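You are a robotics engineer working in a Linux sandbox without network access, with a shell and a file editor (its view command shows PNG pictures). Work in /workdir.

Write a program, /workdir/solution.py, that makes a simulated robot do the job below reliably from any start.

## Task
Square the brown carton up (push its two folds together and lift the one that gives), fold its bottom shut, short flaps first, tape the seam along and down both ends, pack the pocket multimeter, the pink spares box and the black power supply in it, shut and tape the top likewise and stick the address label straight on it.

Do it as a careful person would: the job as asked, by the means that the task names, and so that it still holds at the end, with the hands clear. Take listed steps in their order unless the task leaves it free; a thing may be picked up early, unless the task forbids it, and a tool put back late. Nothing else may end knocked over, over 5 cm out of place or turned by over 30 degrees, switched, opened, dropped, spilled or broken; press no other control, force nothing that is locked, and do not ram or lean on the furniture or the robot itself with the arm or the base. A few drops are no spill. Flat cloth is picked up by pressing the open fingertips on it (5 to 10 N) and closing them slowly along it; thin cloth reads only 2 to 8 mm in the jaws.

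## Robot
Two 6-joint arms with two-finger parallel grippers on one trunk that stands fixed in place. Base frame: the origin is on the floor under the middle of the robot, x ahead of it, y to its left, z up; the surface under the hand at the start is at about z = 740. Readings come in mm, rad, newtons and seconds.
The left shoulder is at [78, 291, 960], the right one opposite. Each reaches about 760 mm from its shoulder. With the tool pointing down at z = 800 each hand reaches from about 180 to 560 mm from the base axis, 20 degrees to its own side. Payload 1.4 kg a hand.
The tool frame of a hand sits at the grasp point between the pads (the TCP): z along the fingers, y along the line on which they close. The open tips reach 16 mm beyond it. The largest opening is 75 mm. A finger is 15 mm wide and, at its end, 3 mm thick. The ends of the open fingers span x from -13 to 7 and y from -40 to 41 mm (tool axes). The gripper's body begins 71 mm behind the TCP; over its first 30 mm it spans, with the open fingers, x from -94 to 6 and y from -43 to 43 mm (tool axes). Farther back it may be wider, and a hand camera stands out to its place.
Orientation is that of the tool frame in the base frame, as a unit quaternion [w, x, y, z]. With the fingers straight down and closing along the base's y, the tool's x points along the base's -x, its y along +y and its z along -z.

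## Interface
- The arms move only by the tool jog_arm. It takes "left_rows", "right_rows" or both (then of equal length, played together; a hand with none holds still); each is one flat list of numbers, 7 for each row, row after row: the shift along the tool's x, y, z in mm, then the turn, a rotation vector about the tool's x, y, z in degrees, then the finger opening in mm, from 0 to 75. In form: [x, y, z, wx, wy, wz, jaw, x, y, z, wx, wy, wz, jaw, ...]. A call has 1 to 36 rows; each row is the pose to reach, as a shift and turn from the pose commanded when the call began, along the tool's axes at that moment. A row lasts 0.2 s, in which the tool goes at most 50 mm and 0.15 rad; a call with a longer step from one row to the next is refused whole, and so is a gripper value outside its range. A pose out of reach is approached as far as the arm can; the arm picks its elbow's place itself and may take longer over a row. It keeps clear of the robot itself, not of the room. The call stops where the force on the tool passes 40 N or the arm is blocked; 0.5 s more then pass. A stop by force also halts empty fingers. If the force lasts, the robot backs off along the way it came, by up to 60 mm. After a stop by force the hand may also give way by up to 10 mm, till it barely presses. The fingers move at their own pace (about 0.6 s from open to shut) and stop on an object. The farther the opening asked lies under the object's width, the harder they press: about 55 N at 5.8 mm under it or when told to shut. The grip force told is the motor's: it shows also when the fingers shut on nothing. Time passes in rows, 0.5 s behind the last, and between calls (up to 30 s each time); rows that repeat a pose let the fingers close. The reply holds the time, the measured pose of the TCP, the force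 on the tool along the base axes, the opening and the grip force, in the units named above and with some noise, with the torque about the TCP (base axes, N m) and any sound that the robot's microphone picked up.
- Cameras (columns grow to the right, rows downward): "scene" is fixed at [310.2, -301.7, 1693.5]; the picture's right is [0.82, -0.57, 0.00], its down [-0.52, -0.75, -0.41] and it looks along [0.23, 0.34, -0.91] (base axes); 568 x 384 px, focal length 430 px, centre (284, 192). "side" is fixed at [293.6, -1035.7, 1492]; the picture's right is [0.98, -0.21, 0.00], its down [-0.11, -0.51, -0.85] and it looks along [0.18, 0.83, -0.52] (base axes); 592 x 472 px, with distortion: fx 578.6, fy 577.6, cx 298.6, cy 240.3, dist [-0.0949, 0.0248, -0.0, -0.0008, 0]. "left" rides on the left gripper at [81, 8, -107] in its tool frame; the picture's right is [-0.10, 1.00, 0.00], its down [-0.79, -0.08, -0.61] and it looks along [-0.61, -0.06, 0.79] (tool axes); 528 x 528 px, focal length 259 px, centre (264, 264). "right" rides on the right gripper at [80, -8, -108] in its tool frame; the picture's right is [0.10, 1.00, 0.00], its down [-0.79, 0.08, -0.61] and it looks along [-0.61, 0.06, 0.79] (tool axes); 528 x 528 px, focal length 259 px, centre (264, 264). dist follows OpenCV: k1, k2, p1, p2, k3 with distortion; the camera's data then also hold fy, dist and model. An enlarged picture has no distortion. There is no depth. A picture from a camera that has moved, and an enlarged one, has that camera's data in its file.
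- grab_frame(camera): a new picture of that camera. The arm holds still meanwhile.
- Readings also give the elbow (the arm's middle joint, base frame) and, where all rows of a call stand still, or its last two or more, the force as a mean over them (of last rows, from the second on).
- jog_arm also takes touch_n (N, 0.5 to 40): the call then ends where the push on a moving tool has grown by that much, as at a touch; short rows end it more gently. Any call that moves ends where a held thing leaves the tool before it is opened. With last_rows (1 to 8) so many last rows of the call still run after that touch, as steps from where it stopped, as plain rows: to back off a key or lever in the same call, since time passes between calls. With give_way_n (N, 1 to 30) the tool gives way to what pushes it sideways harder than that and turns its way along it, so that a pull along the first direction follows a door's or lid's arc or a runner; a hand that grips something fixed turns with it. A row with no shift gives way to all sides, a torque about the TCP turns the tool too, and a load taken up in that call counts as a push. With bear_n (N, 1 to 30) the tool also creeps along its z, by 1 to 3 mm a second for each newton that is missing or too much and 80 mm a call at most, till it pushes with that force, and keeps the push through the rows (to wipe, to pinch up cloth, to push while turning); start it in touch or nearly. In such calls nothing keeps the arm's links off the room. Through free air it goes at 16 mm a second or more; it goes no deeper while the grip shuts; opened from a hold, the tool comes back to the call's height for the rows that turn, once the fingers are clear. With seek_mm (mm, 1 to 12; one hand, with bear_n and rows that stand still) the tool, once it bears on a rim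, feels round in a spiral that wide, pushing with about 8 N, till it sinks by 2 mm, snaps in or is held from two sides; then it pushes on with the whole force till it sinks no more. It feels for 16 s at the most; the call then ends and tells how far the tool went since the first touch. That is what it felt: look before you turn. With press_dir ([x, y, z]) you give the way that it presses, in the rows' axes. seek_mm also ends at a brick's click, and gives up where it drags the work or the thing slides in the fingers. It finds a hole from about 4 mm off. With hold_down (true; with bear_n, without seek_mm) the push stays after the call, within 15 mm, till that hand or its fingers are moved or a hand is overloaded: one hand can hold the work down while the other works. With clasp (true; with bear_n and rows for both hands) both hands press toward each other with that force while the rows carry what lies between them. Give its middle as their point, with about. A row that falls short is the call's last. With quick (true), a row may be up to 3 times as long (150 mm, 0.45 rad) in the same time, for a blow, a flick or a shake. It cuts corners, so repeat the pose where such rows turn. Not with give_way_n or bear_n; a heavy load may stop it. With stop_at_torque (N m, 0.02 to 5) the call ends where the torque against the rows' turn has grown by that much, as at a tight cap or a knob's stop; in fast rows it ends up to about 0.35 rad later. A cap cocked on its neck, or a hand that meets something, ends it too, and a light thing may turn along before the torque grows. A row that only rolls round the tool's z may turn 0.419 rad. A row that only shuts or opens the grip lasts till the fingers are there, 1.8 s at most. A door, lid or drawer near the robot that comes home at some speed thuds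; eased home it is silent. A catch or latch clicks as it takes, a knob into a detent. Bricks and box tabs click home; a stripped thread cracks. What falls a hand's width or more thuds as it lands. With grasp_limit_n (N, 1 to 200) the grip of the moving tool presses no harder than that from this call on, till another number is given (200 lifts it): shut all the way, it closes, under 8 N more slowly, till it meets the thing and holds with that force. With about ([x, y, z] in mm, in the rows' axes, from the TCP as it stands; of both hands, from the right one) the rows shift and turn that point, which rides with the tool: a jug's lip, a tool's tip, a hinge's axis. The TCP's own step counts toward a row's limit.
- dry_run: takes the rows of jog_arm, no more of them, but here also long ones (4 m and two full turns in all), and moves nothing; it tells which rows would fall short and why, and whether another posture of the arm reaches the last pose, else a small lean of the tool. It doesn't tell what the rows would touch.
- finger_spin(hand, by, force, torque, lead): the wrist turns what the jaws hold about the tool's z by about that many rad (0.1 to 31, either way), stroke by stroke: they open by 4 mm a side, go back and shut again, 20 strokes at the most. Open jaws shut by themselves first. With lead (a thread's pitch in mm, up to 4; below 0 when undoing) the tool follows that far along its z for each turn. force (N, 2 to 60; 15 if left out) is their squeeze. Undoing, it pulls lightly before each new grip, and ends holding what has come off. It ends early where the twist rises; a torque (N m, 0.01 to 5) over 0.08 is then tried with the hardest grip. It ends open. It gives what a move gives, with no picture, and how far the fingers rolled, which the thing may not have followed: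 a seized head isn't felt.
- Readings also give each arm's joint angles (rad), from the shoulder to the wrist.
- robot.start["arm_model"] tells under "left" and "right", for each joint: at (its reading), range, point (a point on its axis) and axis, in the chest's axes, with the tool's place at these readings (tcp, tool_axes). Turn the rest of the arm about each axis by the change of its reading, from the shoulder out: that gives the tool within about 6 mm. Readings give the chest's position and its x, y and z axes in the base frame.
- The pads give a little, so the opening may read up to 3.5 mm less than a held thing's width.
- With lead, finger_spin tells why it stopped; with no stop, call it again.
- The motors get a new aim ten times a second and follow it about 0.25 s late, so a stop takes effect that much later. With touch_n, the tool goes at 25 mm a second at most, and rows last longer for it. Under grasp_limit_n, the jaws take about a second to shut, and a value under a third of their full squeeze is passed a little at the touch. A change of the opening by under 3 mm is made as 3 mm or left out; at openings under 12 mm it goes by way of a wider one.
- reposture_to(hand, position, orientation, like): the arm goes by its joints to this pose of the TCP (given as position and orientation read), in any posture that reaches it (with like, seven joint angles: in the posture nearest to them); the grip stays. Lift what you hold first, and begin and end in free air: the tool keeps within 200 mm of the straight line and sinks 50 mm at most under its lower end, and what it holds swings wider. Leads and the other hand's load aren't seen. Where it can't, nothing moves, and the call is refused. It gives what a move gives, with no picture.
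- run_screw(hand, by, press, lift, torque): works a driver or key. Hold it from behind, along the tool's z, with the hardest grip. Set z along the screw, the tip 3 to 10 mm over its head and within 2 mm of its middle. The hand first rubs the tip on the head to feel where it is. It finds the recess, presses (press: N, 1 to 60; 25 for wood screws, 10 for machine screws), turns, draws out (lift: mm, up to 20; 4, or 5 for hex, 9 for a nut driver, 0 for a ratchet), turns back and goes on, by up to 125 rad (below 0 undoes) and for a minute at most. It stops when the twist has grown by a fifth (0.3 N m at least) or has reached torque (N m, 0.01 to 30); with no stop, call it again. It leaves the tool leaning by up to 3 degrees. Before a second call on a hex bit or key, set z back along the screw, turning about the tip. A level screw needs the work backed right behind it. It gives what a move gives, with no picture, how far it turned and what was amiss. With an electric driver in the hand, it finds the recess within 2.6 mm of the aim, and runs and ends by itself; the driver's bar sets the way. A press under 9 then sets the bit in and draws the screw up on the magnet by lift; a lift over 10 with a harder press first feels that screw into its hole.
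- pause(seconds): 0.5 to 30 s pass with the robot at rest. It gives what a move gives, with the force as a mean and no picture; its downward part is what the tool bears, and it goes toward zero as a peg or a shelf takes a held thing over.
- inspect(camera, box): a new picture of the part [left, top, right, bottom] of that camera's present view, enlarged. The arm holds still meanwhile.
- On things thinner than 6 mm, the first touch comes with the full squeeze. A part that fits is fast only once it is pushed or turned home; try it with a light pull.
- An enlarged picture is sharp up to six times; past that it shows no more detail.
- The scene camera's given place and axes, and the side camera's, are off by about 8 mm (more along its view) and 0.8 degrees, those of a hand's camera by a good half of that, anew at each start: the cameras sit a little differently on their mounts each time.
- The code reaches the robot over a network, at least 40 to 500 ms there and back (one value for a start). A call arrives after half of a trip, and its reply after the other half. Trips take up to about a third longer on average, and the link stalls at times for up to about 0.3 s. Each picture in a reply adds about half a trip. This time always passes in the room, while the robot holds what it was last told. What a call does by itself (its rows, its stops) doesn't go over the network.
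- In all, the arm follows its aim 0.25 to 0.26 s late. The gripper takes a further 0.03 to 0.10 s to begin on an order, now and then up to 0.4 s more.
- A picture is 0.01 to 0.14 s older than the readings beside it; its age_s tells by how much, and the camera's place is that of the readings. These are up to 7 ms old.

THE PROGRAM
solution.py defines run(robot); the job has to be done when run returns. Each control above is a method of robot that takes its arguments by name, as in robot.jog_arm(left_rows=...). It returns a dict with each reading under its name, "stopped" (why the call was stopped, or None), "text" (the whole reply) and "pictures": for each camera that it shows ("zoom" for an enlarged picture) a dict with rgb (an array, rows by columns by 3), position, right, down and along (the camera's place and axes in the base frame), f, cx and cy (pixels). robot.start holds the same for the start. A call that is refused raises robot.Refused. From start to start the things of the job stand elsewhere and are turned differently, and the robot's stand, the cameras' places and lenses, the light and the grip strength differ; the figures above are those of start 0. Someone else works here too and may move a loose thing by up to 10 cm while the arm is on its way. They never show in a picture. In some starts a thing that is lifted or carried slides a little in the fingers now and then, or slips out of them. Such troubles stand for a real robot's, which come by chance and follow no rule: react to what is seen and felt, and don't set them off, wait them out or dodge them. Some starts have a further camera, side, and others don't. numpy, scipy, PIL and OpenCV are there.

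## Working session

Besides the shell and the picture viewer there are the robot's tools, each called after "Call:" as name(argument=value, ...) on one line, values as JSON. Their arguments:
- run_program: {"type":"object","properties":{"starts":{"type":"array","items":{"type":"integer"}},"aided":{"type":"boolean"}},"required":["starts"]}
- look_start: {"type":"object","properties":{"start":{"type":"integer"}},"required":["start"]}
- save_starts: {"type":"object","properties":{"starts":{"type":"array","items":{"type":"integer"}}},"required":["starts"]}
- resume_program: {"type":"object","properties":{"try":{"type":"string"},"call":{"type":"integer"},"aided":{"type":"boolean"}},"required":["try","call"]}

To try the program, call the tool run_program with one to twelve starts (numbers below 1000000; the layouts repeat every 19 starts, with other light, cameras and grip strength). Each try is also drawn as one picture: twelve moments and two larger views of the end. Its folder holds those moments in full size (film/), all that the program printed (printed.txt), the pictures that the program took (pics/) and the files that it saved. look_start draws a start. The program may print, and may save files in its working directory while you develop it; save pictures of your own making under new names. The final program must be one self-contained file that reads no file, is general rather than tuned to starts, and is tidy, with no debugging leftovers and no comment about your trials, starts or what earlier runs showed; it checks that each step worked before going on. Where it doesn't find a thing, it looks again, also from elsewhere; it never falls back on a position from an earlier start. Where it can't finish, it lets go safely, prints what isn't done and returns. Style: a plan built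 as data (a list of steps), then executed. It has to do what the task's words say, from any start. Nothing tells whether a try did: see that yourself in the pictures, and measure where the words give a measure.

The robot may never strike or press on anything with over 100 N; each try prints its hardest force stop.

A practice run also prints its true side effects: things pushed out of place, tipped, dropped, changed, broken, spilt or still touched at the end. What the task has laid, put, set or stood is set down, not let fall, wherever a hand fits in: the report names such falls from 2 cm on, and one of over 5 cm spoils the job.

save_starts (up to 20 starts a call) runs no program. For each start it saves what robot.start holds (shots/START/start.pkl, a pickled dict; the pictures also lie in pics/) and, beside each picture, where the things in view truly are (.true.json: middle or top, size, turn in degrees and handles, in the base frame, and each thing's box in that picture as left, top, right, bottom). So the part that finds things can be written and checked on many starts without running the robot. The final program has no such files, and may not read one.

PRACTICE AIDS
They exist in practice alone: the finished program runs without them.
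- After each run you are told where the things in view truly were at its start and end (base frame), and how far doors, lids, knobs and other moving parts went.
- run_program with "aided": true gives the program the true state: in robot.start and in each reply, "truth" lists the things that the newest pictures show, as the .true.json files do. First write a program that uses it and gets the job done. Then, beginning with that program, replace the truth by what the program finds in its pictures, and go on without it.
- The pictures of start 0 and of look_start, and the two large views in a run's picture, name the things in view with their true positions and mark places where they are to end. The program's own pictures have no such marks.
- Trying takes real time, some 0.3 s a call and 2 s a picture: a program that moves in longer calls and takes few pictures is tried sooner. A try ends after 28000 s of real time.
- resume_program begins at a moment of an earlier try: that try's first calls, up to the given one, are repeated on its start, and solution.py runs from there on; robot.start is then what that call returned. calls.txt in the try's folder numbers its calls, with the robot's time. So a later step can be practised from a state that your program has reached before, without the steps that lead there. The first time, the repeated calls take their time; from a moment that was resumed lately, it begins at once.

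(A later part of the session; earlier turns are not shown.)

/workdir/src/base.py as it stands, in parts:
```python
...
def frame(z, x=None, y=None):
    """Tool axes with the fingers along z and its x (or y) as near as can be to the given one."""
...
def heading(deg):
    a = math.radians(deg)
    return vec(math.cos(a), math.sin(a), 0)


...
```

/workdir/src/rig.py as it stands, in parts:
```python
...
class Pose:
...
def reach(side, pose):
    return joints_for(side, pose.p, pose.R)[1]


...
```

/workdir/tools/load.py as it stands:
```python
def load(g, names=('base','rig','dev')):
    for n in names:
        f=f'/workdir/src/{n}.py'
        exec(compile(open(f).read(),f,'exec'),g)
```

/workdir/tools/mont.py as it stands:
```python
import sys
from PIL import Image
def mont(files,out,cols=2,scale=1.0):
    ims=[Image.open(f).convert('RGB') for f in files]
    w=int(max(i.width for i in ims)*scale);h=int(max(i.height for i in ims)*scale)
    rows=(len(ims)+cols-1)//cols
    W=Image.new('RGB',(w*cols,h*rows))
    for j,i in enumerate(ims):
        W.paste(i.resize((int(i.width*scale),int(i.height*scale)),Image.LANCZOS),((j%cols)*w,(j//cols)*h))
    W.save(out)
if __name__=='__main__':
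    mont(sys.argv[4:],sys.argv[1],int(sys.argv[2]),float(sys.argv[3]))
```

View /workdir/v/a.png

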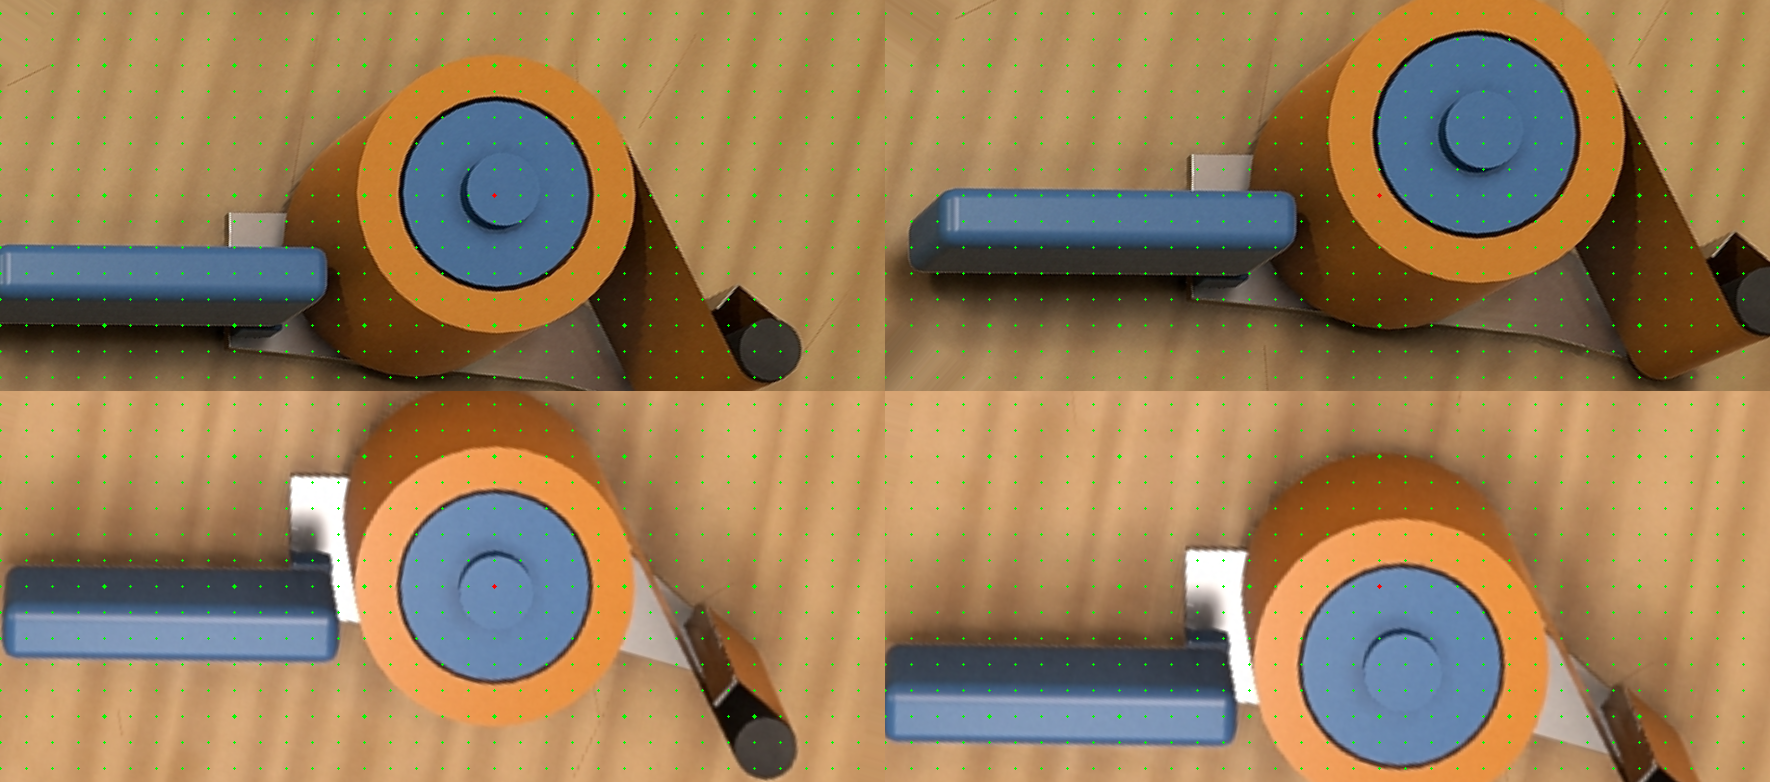

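```bash
cd /workdir
cat > tools/kin1.py <<'E'
exec(open('/workdir/tools/off.py').read())
ROLLER=vec(105,-61,0)
def grip(alpha,gx=-100):
    s,c=math.sin(math.radians(alpha)),math.cos(math.radians(alpha))
    return Pose((gx,-25,0),frame((s,0,-c),x=(-c,0,-s)))
def gun_at(roller,m,nu):
    # nu: attitude relative to the top face
    a=np.cross(UP,m); x=rot(a,-nu)@(-UP); R=np.column_stack([x,np.cross(a,x),a])
    return Pose(roller-R@ROLLER,R)
if __name__=='__main__':
  for alpha in (0,25,40,55):
    res=[]
    for md in range(-180,180,15):
      m=heading(md)
      for cx in range(280,520,30):
        for cy in range(-300,150,30):
          worst=9
          for top in (840,916):
            c=vec(cx,cy,top)
            for s,h,nu in ((-125,-55,25),(-125,0,20),(-113,12,15),(0,12,-20),(113,12,-50),(125,0,-55),(125,-55,-60)):
              worst=min(worst,reach('right',gun_at(c+m*s+UP*h,m,nu)@grip(alpha)))
              if worst<-.3: break
          res.append((round(worst,2),md,cx,cy))
    res.sort(reverse=True); print('alpha',alpha)
    seen=set()
    for r in res:
      if r[1] not in seen and r[0]>0: seen.add(r[1]); print('  ',r, sum(1 for q in res if q[1]==r[1] and q[0]>0.05))
E
time python3 tools/kin1.py | sed 's/np.float64//g'
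```

```text
alpha 0
alpha 25
alpha 40
alpha 55
real	0m4.627s
user	0m4.640s
sys	0m0.087s
```

```bash
cd /workdir; ls; wc -l src/* tools/*; cat solution.py
```

```text
pics
runs
shots
solution.py
src
start0
tools
v
     88 src/base.py
     40 src/cam.py
    108 src/dev.py
    122 src/rig.py
      0 tools/__pycache__
     11 tools/cal1.py
     13 tools/gun1.py
     27 tools/kin1.py
      4 tools/load.py
     12 tools/mont.py
     31 tools/off.py
      4 tools/show.sh
    460 total
import sys; sys.path.insert(0,'/workdir/tools')
from load import load; load(globals())
def run(robot):
    rig,S=begin(robot); tr=T(rig)
    hub,han=rough_gun(FIX['side']); L(hub,han)
    ci=tr['brown carton inside']; u=heading(ci['yaw']); t=heading(ci['yaw']+90)
    c=vec(*ci['top'])+t*42; c[2]=TABLE
    rig.go({'left':Pose((250,330,980),rig.aim['left'].R),'left_jaw':0,'right_jaw':0})
    def view(side,target,dist,az,tilt,tag,roll=0):
        # camera looks at target from heading az (camera stands at target + heading(az)), tilt from vertical
        along=-UP*cs(tilt)[0]-heading(az)*cs(tilt)[1]
        # tool z is 37 deg from the camera's axis
        Rt=frame(-UP,x=heading(az)); Rt=rot(np.cross(UP,heading(az)),tilt-20)@Rt
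        Rt=rot(along,roll)@Rt
        p=target-along*dist-Rt@vec(80,0,-107)
        g=Pose(p,Rt)
        if follow(rig,side,[g]):
            snap(rig,tag,side); return True
    for k,(tg,d,az,ti,ro) in enumerate([(c+u*75,330,180,20,0),(c+u*75,330,130,20,0),(c+u*75,330,240,20,0),(c+u*75,330,100,20,0),(c+u*75,330,280,25,0),(c+u*75,350,180,45,0),(c+u*75,350,230,55,0),(c+u*75,350,270,60,0),(c+u*75,280,180,5,0),(c+u*75,330,200,30,25),(c+u*75,330,200,30,-25),(c+u*75,330,180,20,0)]):
        view('right',tg,d,az,ti,f'cal{k}',ro)
    gd=unit(hub-han); ga=bearing(-gd)
    view('right',hub,250,ga,5,'gun')
    view('right',hub+gd*110,230,ga,15,'gun'); snap(rig,'gunz','right',hub+gd*110-UP*20,70)
    view('right',hub+gd*110,250,ga-70,40,'gun'); snap(rig,'gunz','right',hub+gd*110-UP*20,70)
    view('right',hub-gd*30,270,ga-60,40,'gun')
    rig.go({'right':Pose((250,-330,980),frame(-UP,x=(-1,0,0)))})
    snap(rig,'gun','side',hub-UP*20,200); snap(rig,'gun','scene',hub-UP*20,230)
    snap(rig,'car','side',c+u*75,260); snap(rig,'car','scene',c+u*75,300)
    rig.go({'right':Pose((150,-550,980),frame(-UP,x=heading(120)))})
    for k,(tg,d,az,ti,ro) in enumerate([(c+u*20,330,180,20,0),(c+u*20,330,130,30,0),(c+u*20,330,220,20,0),(c+u*20,330,80,20,0),(c+u*20,350,130,50,0),(c+u*20,350,100,60,0),(c+u*20,330,150,30,25),(c+u*20,330,150,30,-25)]):
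        view('left',tg,d,az,ti,f'cal{k}',ro)wc: tools/__pycache__: Is a directory
```

```bash
cd /workdir; cat src/base.py src/rig.py src/cam.py
```

```text
import math
import re
import numpy as np
import cv2
from scipy.spatial.transform import Rotation

TABLE = 740.0
UP = np.array([0.0, 0.0, 1.0])
SIDES = ("left", "right")


def vec(*a):
    return np.array(a, float)


def unit(v):
    v = np.asarray(v, float)
    return v / np.linalg.norm(v)


def rot(axis, deg):
    return Rotation.from_rotvec(unit(axis) * math.radians(deg)).as_matrix()


def rotvec(R):
    return Rotation.from_matrix(R).as_rotvec()


def from_rotvec(w):
    return Rotation.from_rotvec(w).as_matrix()


def from_quat(q):
    return Rotation.from_quat([q[1], q[2], q[3], q[0]]).as_matrix()


def to_quat(R):
    x, y, z, w = Rotation.from_matrix(R).as_quat()
    return [w, x, y, z]


def frame(z, x=None, y=None):
    """Tool axes with the fingers along z and its x (or y) as near as can be to the given one."""
    z = unit(z)
    if x is None:
        x = np.cross(y, z)
    x = unit(np.asarray(x, float) - z * np.dot(x, z))
    return np.column_stack([x, np.cross(z, x), z])


def heading(deg):
    a = math.radians(deg)
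    return vec(math.cos(a), math.sin(a), 0)


def bearing(v):
    return math.degrees(math.atan2(v[1], v[0]))


def wrap(deg, period=360.0):
    return (deg + period / 2) % period - period / 2


UPPER, FORE, FORE_BEND, WRIST, HAND, CRANK = 264.0, 252.2, 0.2402, 73.7, 166.6, 43.5
LIMITS = np.array([[-2.58, 3.01], [-1.535, 2.059], [0.035, 3.054], [-1.535, 1.535], [0.035, 3.106], [-2.059, 2.059]])


def joints_for(side, p, R):
    """Joint angles (elbow up) for a tool pose, and their least distance from a limit (below 0: out of reach)."""
    s = 1.0 if side == "left" else -1.0
    w = p - R[:, 2] * HAND - R[:, 0] * CRANK - vec(60, 300 * s, 960)
    phi = math.atan2(w[1], w[0])
    r, n = vec(math.cos(phi), math.sin(phi), 0), vec(-math.sin(phi), math.cos(phi), 0)
    z = R[:, 2]
    pitch = math.atan2(z @ r, z[2]) % (2 * math.pi)
    link = r * math.sin(pitch) + UP * math.cos(pitch)
    yaw = math.asin(max(-1.0, min(1.0, z @ n)))
    a, b = w @ r - 20 - WRIST * math.sin(pitch), w[2] - WRIST * math.cos(pitch)
    d = math.hypot(a, b)
    c = (d * d - UPPER ** 2 - FORE ** 2) / (2 * UPPER * FORE)
    bend = math.acos(max(-1.0, min(1.0, c)))
    j2 = math.atan2(a, b) - math.atan2(FORE * math.sin(bend), UPPER + FORE * math.cos(bend))
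    j3 = bend + FORE_BEND
    x0 = np.cross(n, link)
    roll = math.atan2(np.cross(x0, R[:, 0]) @ z, x0 @ R[:, 0])
    q = vec(-s * phi, j2, j3, pitch - j2 - j3, math.pi / 2 + s * yaw, -s * roll)
    room = min(np.min(q - LIMITS[:, 0]), np.min(LIMITS[:, 1] - q), (UPPER + FORE - d) / 60.0)
    return q, room
class Trouble(Exception):
    """A step did not work out."""


class Pose:
    def __init__(self, p, R):
        self.p, self.R = np.array(p, float), np.array(R, float)

    def __matmul__(self, other):
        if isinstance(other, Pose):
            return Pose(self.p + self.R @ other.p, self.R @ other.R)
        return np.asarray(other, float) @ self.R.T + self.p

    def __add__(self, shift):
        return Pose(self.p + shift, self.R)

    def inv(self):
        return Pose(-self.R.T @ self.p, self.R.T)

    def toward(self, other, t):
        return Pose(self.p + (other.p - self.p) * t, self.R @ from_rotvec(rotvec(self.R.T @ other.R) * t))

    def turned(self, axis, deg, about=None):
        about = self.p if about is None else about
        Q = rot(axis, deg)
        return Pose(about + Q @ (self.p - about), Q @ self.R)


def reach(side, pose):
    return joints_for(side, pose.p, pose.R)[1]


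class Rig:
    """The robot, moved by poses in the base frame."""

    def __init__(self, robot):
        self.robot = robot
        self.now = robot.start
        self.aim = {s: self.pose(s) for s in SIDES}
        self.jaw = {s: float(np.clip(self.now[s + "_grip_width"], 0, 75)) for s in SIDES}

    def pose(self, side):
        return Pose(self.now[side + "_position"], from_quat(self.now[side + "_orientation"]))

    def force(self, side):
        return np.array(self.now[side + "_force"])

    def width(self, side):
        return self.now[side + "_grip_width"]

    def play(self, rows, **options):
        """Run rows ({side: [(pose, jaw), ...]}); returns why they were stopped, or None."""
        count = max(len(r) for r in rows.values())
        for first in range(0, count, 36):
            part = {s: r[first:first + 36] for s, r in rows.items()}
            args = {}
            for s, r in part.items():
                back = self.aim[s].inv()
                flat = []
                for pose, jaw in r:
                    step = back @ pose
                    flat += [*step.p, *np.degrees(rotvec(step.R)), float(np.clip(jaw, 0, 75))]
                args[s + "_rows"] = [round(float(x), 4) for x in flat]
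            self.now = self.robot.jog_arm(**args, **options)
            why = self.now["stopped"]
            if not why and "out of reach" in self.now["text"]:
                why = "out of reach"
            for s, r in part.items():
                self.aim[s], self.jaw[s] = self._aim_after(s, r, why, options)
            if why:
                return why
        return None

    def _aim_after(self, side, rows, why, options):
        here = self.pose(side)
        if "bear_n" in options or "give_way_n" in options:
            return here, rows[-1][1]
        if not why:
            return rows[-1]
        if "row's line" not in why:
            found = re.search(r"row (\d+)", why)
            return here, rows[min(len(rows), int(found.group(1))) - 1 if found else -1][1]
        k = min(len(rows), int(re.search(r"row (\d+)", why).group(1)))
        poses = [self.aim[side]] + [r[0] for r in rows]
        best = None
        for a, b in zip(poses[max(0, k - 4):k], poses[max(0, k - 4) + 1:k + 1]):
            d = b.p - a.p
            t = float(np.clip((here.p - a.p) @ d / (d @ d), 0, 1)) if d @ d > 1e-6 else 1.0
            guess = a.toward(b, t)
            miss = np.linalg.norm(guess.p - here.p)
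            if best is None or miss <= best[0]:
                best = (miss, guess)
        return best[1], rows[k - 1][1]

    def rows(self, keys, speed, turn):
        """Rows through the keys ({side: pose, side + '_jaw': opening, 'wait': rows}), in mm/s and degrees/s."""
        sides = [s for s in SIDES if any(s in k or s + "_jaw" in k for k in keys)]
        at, jaw = dict(self.aim), dict(self.jaw)
        out = {s: [] for s in sides}
        for key in keys:
            step = min(48.0, key.get("speed", speed) * 0.2)
            swing = min(8.2, key.get("turn", turn) * 0.2)
            n = max(1, key.get("rows", 1))
            for s in sides:
                goal = key.get(s, at[s])
                angle = math.degrees(np.linalg.norm(rotvec(at[s].R.T @ goal.R)))
                n = max(n, math.ceil(np.linalg.norm(goal.p - at[s].p) / step - 1e-6), math.ceil(angle / swing - 1e-6))
            for s in sides:
                goal = key.get(s, at[s])
                jaw[s] = key.get(s + "_jaw", jaw[s])
                out[s] += [(at[s].toward(goal, (i + 1) / n), jaw[s]) for i in range(n)]
                at[s] = goal
        return out

    def go(self, *keys, speed=200.0, turn=40.0, **options):
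        return self.play(self.rows(keys, speed, turn), **options)

    def grip(self, side, opening, **options):
        return self.go({side + "_jaw": opening, "rows": 2}, **options)

    def pause(self, seconds=0.5):
        self.now = self.robot.pause(seconds=seconds)
class View:
    """A picture with its camera: pose.R has the picture's right, down and along as columns."""

    def __init__(self, pic, pose=None):
        self.rgb = pic["rgb"]
        self.f, self.fy = pic["f"], pic.get("fy", pic["f"])
        self.centre = vec(pic["cx"], pic["cy"]) - 0.5
        self.dist = np.asarray(pic.get("dist", np.zeros(5)), float)
        axes = np.column_stack([pic["right"], pic["down"], pic["along"]])
        self.told = Pose(pic["position"], Rotation.from_matrix(axes).as_matrix())
        self.pose = pose or self.told
        self.size = vec(self.rgb.shape[1], self.rgb.shape[0])
        self.soft = cv2.GaussianBlur(self.rgb.astype(np.float32), (0, 0), 0.7)

    def project(self, points, pose=None):
        pose = pose or self.pose
        q = (np.asarray(points, float) - pose.p) @ pose.R
        xy = q[..., :2] / np.maximum(q[..., 2:], 1.0)
        r2 = np.minimum(np.sum(xy * xy, -1, keepdims=True), 1.5)
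        return xy * (1 + self.dist[0] * r2 + self.dist[1] * r2 * r2) * vec(self.f, self.fy) + self.centre

    def rays(self, uv):
        xy = seen = (np.asarray(uv, float) - self.centre) / vec(self.f, self.fy)
        for _ in range(4):
            r2 = np.sum(xy * xy, -1, keepdims=True)
            xy = seen / (1 + self.dist[0] * r2 + self.dist[1] * r2 * r2)
        return np.concatenate([xy, np.ones_like(xy[..., :1])], -1) @ self.pose.R.T

    def on_level(self, uv, z):
        d = self.rays(uv)
        return self.pose.p + d * ((z - self.pose.p[2]) / np.minimum(d[..., 2], -1e-3))[..., None]

    def inside(self, uv, margin=2):
        return np.all((uv >= margin) & (uv <= self.size - 1 - margin), -1)

    def sample(self, uv, image=None):
        uv = np.asarray(uv, np.float32)
        grid = uv.reshape(-1, uv.shape[-2] if uv.ndim > 1 else 1, 2)
        out = cv2.remap(self.soft if image is None else image, grid[..., 0], grid[..., 1], cv2.INTER_LINEAR, borderMode=cv2.BORDER_REPLICATE)
        return out.reshape(uv.shape[:-1] + out.shape[2:])
```

```bash
cd /workdir; cat src/dev.py tools/load.py tools/show.sh tools/off.py tools/kin1.py
```

```text
# development helpers (never part of the final program)
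import json, pickle, os, time, sys
from PIL import Image
np.set_printoptions(precision=1, suppress=True, linewidth=200)
_log = open('log.txt', 'a')
def L(*a):
    print(*a, file=_log); _log.flush()
_n = [0]
def savepic(pic, name, rig=None, truth=None):
    Image.fromarray(pic['rgb']).save(name + '.png')
    d = {k: v for k, v in pic.items() if k != 'rgb'}
    if rig is not None:
        d['now'] = {k: v for k, v in rig.now.items() if k not in ('pictures', 'truth', 'text')}
    d['truth'] = truth
    pickle.dump(d, open(name + '.pkl', 'wb'))
def proj(pic, P):
    d = np.asarray(P, float) - pic['position']
    z = d @ np.asarray(pic['along'])
    return np.stack([pic['cx'] + pic['f'] * (d @ np.asarray(pic['right'])) / z, pic['cy'] + pic['f'] * (d @ np.asarray(pic['down'])) / z], -1)
FIX = {}
def fixed_cam(rig, cam):
    if cam not in FIX:
        FIX[cam] = rig.robot.start.get('pictures', {}).get(cam) or rig.robot.grab_frame(camera=cam)['pictures'][cam]
    return FIX[cam]
def snap(rig, name, cam='side', at=None, size=250):
    if at is None:
        r = rig.robot.grab_frame(camera=cam); pic = r['pictures'][cam]
    else:
        base = fixed_cam(rig, cam) if cam in ('side', 'scene') else rig.robot.grab_frame(camera=cam)['pictures'][cam]
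        u = proj(base, at); H, W = base['rgb'].shape[:2]
        s = base['f'] * size / np.linalg.norm(np.asarray(at) - base['position'])
        sy = s * H / W
        u = [min(max(u[0], s), W - s), min(max(u[1], sy), H - sy)]
        box = [max(0, u[0] - s), max(0, u[1] - sy), min(W, u[0] + s), min(H, u[1] + sy)]
        r = rig.robot.inspect(camera=cam, box=[int(round(b)) for b in box]); pic = r['pictures']['zoom']
    _n[0] += 1
    savepic(pic, f'p{_n[0]:02d}_{name}_{cam}', rig, r.get('truth'))
    if r.get('truth'): rig.tr.update({x['name']: x for x in r['truth']})
    return pic
def T(rig):
    if not hasattr(rig, 'tr'): rig.tr = {}
    for x in (rig.now.get('truth') or []): rig.tr[x['name']] = x
    return rig.tr
def angles(rig):
    t = {x['name']: x for x in (rig.now.get('truth') or [])}
    s = ' '.join(f"{''.join(w[0] if w not in ('bottom','back') else ('B' if w=='bottom' else 'k') for w in n.split()[2:])}={x['now']:.0f}" for n, x in sorted(t.items()) if 'now' in x)
    c = t.get('brown carton')
    if c: s += f" C{c['centre']} yaw{c['yaw']} tilt{c['tilt']}"
    for n in t:
        if 'tape' in n or 'gun' in n: s += ' ' + str(t[n])
    return s
def st(rig, tag, why=None, sides=SIDES):
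    L(f"[{rig.now['clock']:.0f}] {tag}:", *(f"{s[0]} p{rig.pose(s).p} e{rig.pose(s).p - rig.aim[s].p} F{rig.force(s)} w{rig.width(s):.1f}" for s in sides), (why or '')[:90], rig.now.get('sound', ''))
    a = angles(rig)
    if a: L('      ', a)
class Counted:
    def __init__(self, robot, n=0):
        self._r, self.n = robot, n
        self.start, self.Refused = robot.start, robot.Refused
    def __getattr__(self, name):
        f = getattr(self._r, name)
        def call(**k):
            self.n += 1
            return f(**k)
        return call
def mark(rig, name, **state):
    pickle.dump(dict(n=rig.robot.n, aim={s: (a.p, a.R) for s, a in rig.aim.items()}, jaw=rig.jaw, now={k: v for k, v in rig.now.items() if k != 'pictures'},
                     tr=getattr(rig, 'tr', {}), fix=FIX, state=state), open(f'mark_{name}.pkl', 'wb'))
    L(f'MARK {name} call {rig.robot.n}')
def begin(robot, run=None, name=None):
    if run is None:
        rig = Rig(Counted(robot)); T(rig)
        for c in ('side', 'scene'):
            if c in robot.start['pictures']: FIX[c] = robot.start['pictures'][c]
        return rig, {}
    import glob
    m = pickle.load(open(glob.glob(f'/workdir/runs/{run}*/mark_{name}.pkl')[0], 'rb'))
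    rig = Rig.__new__(Rig); rig.robot = Counted(robot, m['n']); rig.now = m['now']
    rig.aim = {s: Pose(*a) for s, a in m['aim'].items()}; rig.jaw = m['jaw']; rig.tr = m['tr']; FIX.update(m['fix'])
    return rig, m['state']
def tip(P, R): return Pose(P - R[:, 2] * 16, R)
def cs(a): return math.cos(math.radians(a)), math.sin(math.radians(a))
def brief(rig, tag, why=None):
    t = {x['name']: x for x in (rig.now.get('truth') or [])}
    c = t.get('brown carton', {}); k = t.get('brown carton back wall', {}); l = t.get('brown carton left wall', {})
    L(f"{tag}:", *(f"{s[0]} e{rig.pose(s).p - rig.aim[s].p} F{rig.force(s)}" for s in SIDES), 'lw', l.get('now'), 'C', c.get('centre'), c.get('yaw'), c.get('tilt'), 'fold', k.get('pivot'), (why or '')[:60])
def ray_to(pic, uv, z):
    uv = np.asarray(uv, float)
    d = np.asarray(pic['along']) + np.multiply.outer((uv[..., 0] - pic['cx']) / pic['f'], pic['right']) + np.multiply.outer((uv[..., 1] - pic['cy']) / pic['f'], pic['down'])
    return pic['position'] + d * ((z - pic['position'][2]) / d[..., 2])[..., None]
def rough_gun(pic):
    im = pic['rgb'].astype(int)
    m = ((im[..., 2] > im[..., 0] + 10) & (im[..., 2] > im[..., 1] + 3)).astype(np.uint8)
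    n, lab, stt, cen = cv2.connectedComponentsWithStats(m)
    out = []
    for i in np.argsort(-stt[1:, 4])[:5] + 1:
        ys, xs = np.nonzero(lab == i)
        P = ray_to(pic, np.c_[xs, ys], 790.)
        if P[:, 1].mean() > -300 or len(xs) < 80: continue
        ev = np.linalg.eigvalsh(np.cov(P[:, :2].T)); out.append((ev[1] / ev[0], P.mean(0)))
    out = sorted(out[:2], key=lambda a: a[0])
    return out[0][1], out[1][1]
def follow(rig, side, goals, **k):
    for g in goals:
        if reach(side, g) < 0.03: L('unreachable', side, g.p, joints_for(side, g.p, g.R)); return False
    w = rig.go(*[{side: g} for g in goals], {'rows': 2}, **k)
    if w: L('stop', w)
    return not w
def load(g, names=('base','rig','dev')):
    for n in names:
        f=f'/workdir/src/{n}.py'
        exec(compile(open(f).read(),f,'exec'),g)
#!/bin/bash
# show.sh [cols] [scale] [glob]: print the last run's log and tile its pictures
cd /workdir; d=$(ls -d runs/* | tail -1); echo $d; cut -c1-${W:-230} $d/log.txt; grep -A12 Traceback $d/printed.txt | tail -8
ls $d/${3:-p[0-9]*}.png >/dev/null 2>&1 && python3 tools/mont.py v/a.png ${1:-4} ${2:-0.7} $d/${3:-p[0-9]*}.png
import sys,glob,pickle,os; sys.path.insert(0,'/workdir/tools')
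from load import load; load(globals(),('base','rig','cam'))
from PIL import Image
np.set_printoptions(precision=1, suppress=True, linewidth=200)
def loadview(png):
    d=pickle.load(open(png[:-4]+'.pkl','rb')); d['rgb']=np.array(Image.open(png).convert('RGB'))
    v=View(d); v.meta=d; return v
def draw(v,segs,pose=None,col=(0,255,0),im=None,k=1):
    if im is None: im=cv2.resize(v.rgb,None,fx=k,fy=k,interpolation=cv2.INTER_CUBIC).copy()
    for a,b in segs:
        P=np.linspace(a,b,8); uv=(v.project(P,pose)+.5)*k-.5
        if np.abs(uv).max()<2e4: cv2.polylines(im,[np.round(uv*16).astype(np.int32)],False,col,1,cv2.LINE_AA,4)
    return im
def tile(ims,out,cols,scale=1):
    w=max(i.shape[1] for i in ims);h=max(i.shape[0] for i in ims); rows=(len(ims)+cols-1)//cols
    W=np.zeros((h*rows,w*cols,3),np.uint8)
    for j,i in enumerate(ims): W[(j//cols)*h:(j//cols)*h+i.shape[0],(j%cols)*w:(j%cols)*w+i.shape[1]]=i
    Image.fromarray(W).resize((int(W.shape[1]*scale),int(W.shape[0]*scale)),Image.LANCZOS).save(out)
import json
def loadpic(png):
    d=json.load(open(png[:-4]+'.json')); d['rgb']=np.array(Image.open(png).convert('RGB')); return View(d)
def ortho(v,origin,xdir,z,xr,yr,k=3,grid=10):
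    xs=np.arange(xr[0],xr[1],1/k); ys=np.arange(yr[1],yr[0],-1/k)
    X,Y=np.meshgrid(xs,ys); yd=np.cross(UP,xdir)
    P=np.asarray(origin,float)+X[...,None]*xdir+Y[...,None]*yd; P[...,2]=z
    im=v.sample(v.project(P),v.rgb).copy()
    if grid:
        for x in range(int(np.ceil(xr[0]/grid))*grid,xr[1],grid):
            for y in range(int(np.ceil(yr[0]/grid))*grid,yr[1],grid):
                p=(int((x-xr[0])*k),int((yr[1]-y)*k)); cv2.circle(im,p,2 if x%50==0 and y%50==0 else 1,(0,255,0) if x or y else (255,0,0),-1)
    return im
exec(open('/workdir/tools/off.py').read())
ROLLER=vec(105,-61,0)
def grip(alpha,gx=-100):
    s,c=math.sin(math.radians(alpha)),math.cos(math.radians(alpha))
    return Pose((gx,-25,0),frame((s,0,-c),x=(-c,0,-s)))
def gun_at(roller,m,nu):
    # nu: attitude relative to the top face
    a=np.cross(UP,m); x=rot(a,-nu)@(-UP); R=np.column_stack([x,np.cross(a,x),a])
    return Pose(roller-R@ROLLER,R)
if __name__=='__main__':
  for alpha in (0,25,40,55):
    res=[]
    for md in range(-180,180,15):
      m=heading(md)
      for cx in range(280,520,30):
        for cy in range(-300,150,30):
          worst=9
          for top in (840,916):
            c=vec(cx,cy,top)
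            for s,h,nu in ((-125,-55,25),(-125,0,20),(-113,12,15),(0,12,-20),(113,12,-50),(125,0,-55),(125,-55,-60)):
              worst=min(worst,reach('right',gun_at(c+m*s+UP*h,m,nu)@grip(alpha)))
              if worst<-.3: break
          res.append((round(worst,2),md,cx,cy))
    res.sort(reverse=True); print('alpha',alpha)
    seen=set()
    for r in res:
      if r[1] not in seen and r[0]>0: seen.add(r[1]); print('  ',r, sum(1 for q in res if q[1]==r[1] and q[0]>0.05))
```

View /workdir/start0/pics/000_side.png

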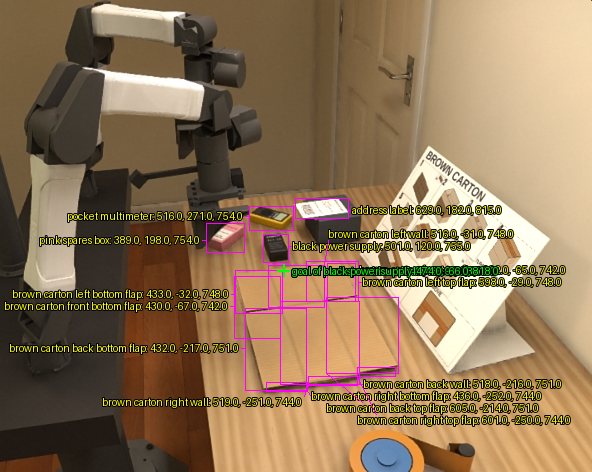

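```bash
cd /workdir; ls runs runs/011_start6 v; cat shots/6/*/000_side.true.json 2>/dev/null | head -c 5000 || ls -R shots/6
```

```text
runs:
002_start5
003_start3
003_start7
004_start0
005_start0
006_start6
007_start6
008_start6
009_start6
010_start6
011_start6

runs/011_start6:
calls.txt
film
film.png
log.txt
p01_cal0_right.pkl
p01_cal0_right.png
p02_cal1_right.pkl
p02_cal1_right.png
p03_cal2_right.pkl
p03_cal2_right.png
p04_cal3_right.pkl
p04_cal3_right.png
p05_cal4_right.pkl
p05_cal4_right.png
p06_cal6_right.pkl
p06_cal6_right.png
p07_cal8_right.pkl
p07_cal8_right.png
p08_cal9_right.pkl
p08_cal9_right.png
p09_cal10_right.pkl
p09_cal10_right.png
p10_cal11_right.pkl
p10_cal11_right.png
p11_gunz_right.pkl
p11_gunz_right.png
p12_gunz_right.pkl
p12_gunz_right.png
p13_gun_right.pkl
p13_gun_right.png
p14_gun_side.pkl
p14_gun_side.png
p15_gun_scene.pkl
p15_gun_scene.png
p16_car_side.pkl
p16_car_side.png
p17_car_scene.pkl
p17_car_scene.png
p18_cal4_left.pkl
p18_cal4_left.png
p19_cal5_left.pkl
p19_cal5_left.png
pics
printed.txt
solution.py

v:
a.png
all_scene0.png
all_scene1.png
all_side0.png
all_side1.png
{"time_s": 0.0, "things": [{"name": "brown carton", "centre": [367.0, -200.0, 742.0], "size": [220.0, 96.0, 4.0], "yaw": -95.0, "tilt": 0, "foot_top_z": [740.0, 743.0]}, {"name": "pocket multimeter", "centre": [326.0, 247.0, 754.0], "size": [55.0, 105.0, 29.0], "yaw": 87.0, "tilt": 0, "foot_top_z": [740.0, 769.0], "box": [209, 180, 251, 204]}, {"name": "brown carton inside", "top": [325.0, -197.0, 818.0], "size": [208.0, 138.0], "yaw": -95.0}, {"name": "pink spares box", "centre": [354.0, 121.0, 754.0], "size": [50.0, 90.0, 28.0], "yaw": -3.0, "tilt": 0, "foot_top_z": [740.0, 768.0], "box": [242, 199, 272, 231]}, {"name": "black power supply", "centre": [389.0, 15.0, 755.0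], "size": [45.0, 80.0, 30.0], "yaw": -95.0, "tilt": 0, "foot_top_z": [740.0, 770.0], "box": [267, 223, 304, 248]}, {"name": "address label", "centre": [519.0, 126.0, 815.0], "size": [76.0, 114.0, 0.0], "yaw": -96.0, "tilt": 0, "foot_top_z": [814.0, 816.0], "box": [299, 167, 339, 187]}, {"name": "brown carton left bottom flap", "centre": [288.0, -158.0, 748.0], "handles": [[256.0, -179.0, 749.0]], "moves": "turns", "axis": [-0.09, -0.99, 0.03], "pivot": [326.0, -161.0, 748.0], "now": 0.0, "shut_open": [90.0, 0.0], "box": [249, 271, 300, 323]}, {"name": "brown carton front bottom flap", "centre": [281.0, -192.0, 742.0], "handles": [[255.0, -154.0, 742.0]], "moves": "turns", "axis": [0.09, 1.0, 0.0], "pivot": [319.0, -196.0, 742.0], "now": 0.0, "shut_open": [90.0, 0.0], "box": [248, 279, 299, 351]}, {"name": "brown carton left wall", "centre": [370.0, -166.0, 748.0], "moves": "turns", "axis": [-1.0, 0.09, 0.0], "pivot": [363.0, -240.0, 749.0], "now": 2.0, "shut_open": [90.0, 0.0], "box": [280, 261, 340, 314]}, {"name": "label feeder", "centre": [545.0, 123.0, 777.0], "size": [120.0, 118.0, 75.0], "yaw": -96.0, "tilt": 0, "foot_top_z": [740.0, 815.0], "box": [298, 162, 353, 216]}, {"name": "brown carton left top flap", "centre": [452.0, -173.0, 748.0], "handles": [[482.0, -176.0, 748.0]], "moves": "turns", "axis": [0.09, 0.99, -0.03], "pivot": [414.0, -170.0, 748.0], "now": 0.0, "shut_open": [90.0, 0.0], "box": [317, 255, 371, 304]}, {"name": "brown carton front top flap", "centre": [453.0, -209.0, 742.0], "handles": [[482.0, -211.0, 742.0]], "moves": "turns", "axis": [-0.09, -1.0, 0.0], "pivot": [415.0, -205.0, 742.0], "now": 0.0, "shut_open": [90.0, 0.0], "box": [342, 256, 372, 304]}, {"name": "brown carton back bottom flap", "centre": [267.0, -342.0, 751.0], "handles": [[234.0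, -374.0, 751.0]], "moves": "turns", "axis": [-0.09, -1.0, 0.0], "pivot": [305.0, -345.0, 751.0], "now": 0.0, "shut_open": [90.0, 0.0], "box": [266, 315, 337, 409]}, {"name": "brown carton back wall", "centre": [353.0, -350.0, 751.0], "moves": "turns", "axis": [-1.0, 0.09, 0.0], "pivot": [342.0, -459.0, 749.0], "now": 178.0, "shut_open": [90.0, 0.0], "box": [299, 303, 385, 399]}, {"name": "brown carton right bottom flap", "centre": [267.0, -377.0, 744.0], "handles": [[240.0, -350.0, 744.0]], "moves": "turns", "axis": [0.09, 0.99, -0.03], "pivot": [305.0, -380.0, 744.0], "now": -0.0, "shut_open": [90.0, 0.0], "box": [300, 398, 336, 410]}, {"name": "brown carton right wall", "centre": [349.0, -385.0, 744.0], "moves": "turns", "axis": [-1.0, 0.09, 0.0], "pivot": [356.0, -310.0, 743.0], "now": 2.0, "shut_open": [90.0, 0.0], "box": [339, 386, 383, 400]}]}
```

```bash
cd /workdir; python3 tools/mont.py v/a.png 3 0.9 runs/011_start6/p1[1-5]*.png runs/011_start6/p17*.png; ls pics runs/002_start5 runs/003_start3 runs/004_start0 runs/005_start0| head -120
```

```text
pics:

runs/002_start5:
calls.txt
carton.png
film
film.png
gun.png
gun2.png
hand.png
label.png
leaf.png
leaf1.png
leaf2.png
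leaf3.png
pics
printed.txt
solution.py

runs/003_start3:
calls.txt
film
film.png
pics
printed.txt
scene0.png
scene1.png
scene2.png
side0.png
side1.png
side2.png
solution.py

runs/004_start0:
calls.txt
film
film.png
pics
printed.txt
solution.py

runs/005_start0:
calls.txt
film
film.png
log.txt
p01_a_side.pkl
p01_a_side.png
p02_a_right.pkl
p02_a_right.png
p03_a_side.pkl
p03_a_side.png
p04_a_right.pkl
p04_a_right.png
p05_b_side.pkl
p05_b_side.png
p06_b_right.pkl
p06_b_right.png
p07_b_side.pkl
p07_b_side.png
p08_b_right.pkl
p08_b_right.png
p09_c_scene.pkl
p09_c_scene.png
p10_c_side.pkl
p10_c_side.png
p11_c_scene.pkl
p11_c_scene.png
p12_c_side.pkl
p12_c_side.png
p13_d_scene.pkl
p13_d_scene.png
p14_d_side.pkl
p14_d_side.png
p15_d_scene.pkl
p15_d_scene.png
p16_d_side.pkl
p16_d_side.png
pics
printed.txt
solution.py
```

View /workdir/v/a.png

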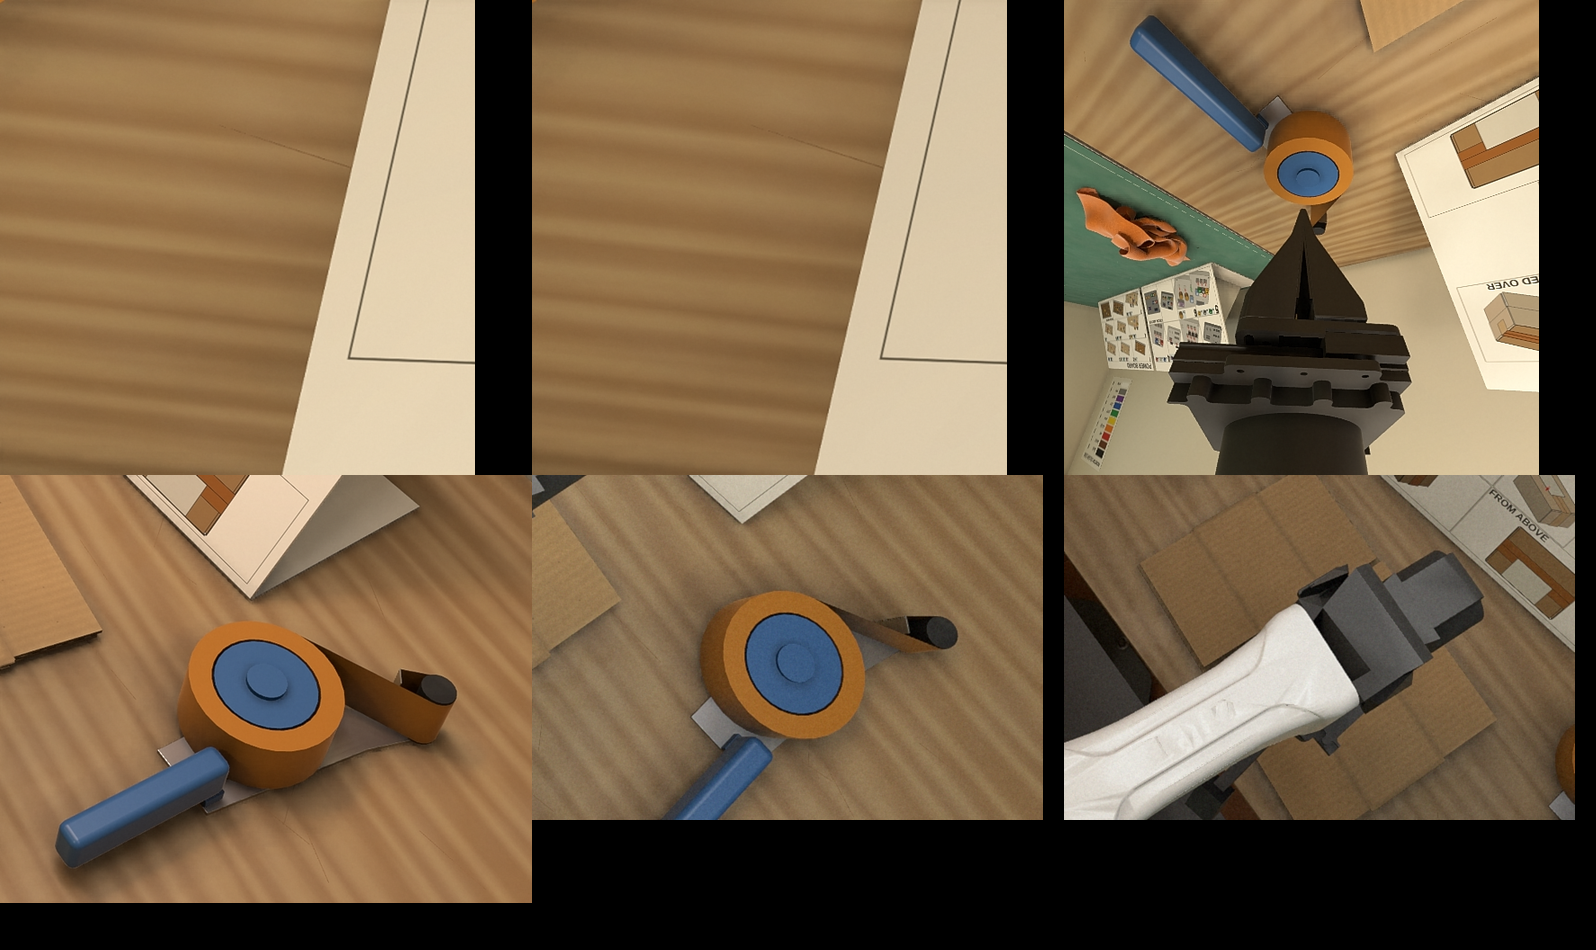

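```bash
cd /workdir; python3 tools/mont.py v/a.png 3 1.0 runs/002_start5/leaf*.png runs/002_start5/gun2.png runs/002_start5/gun.png
```

```text
(no output)
```

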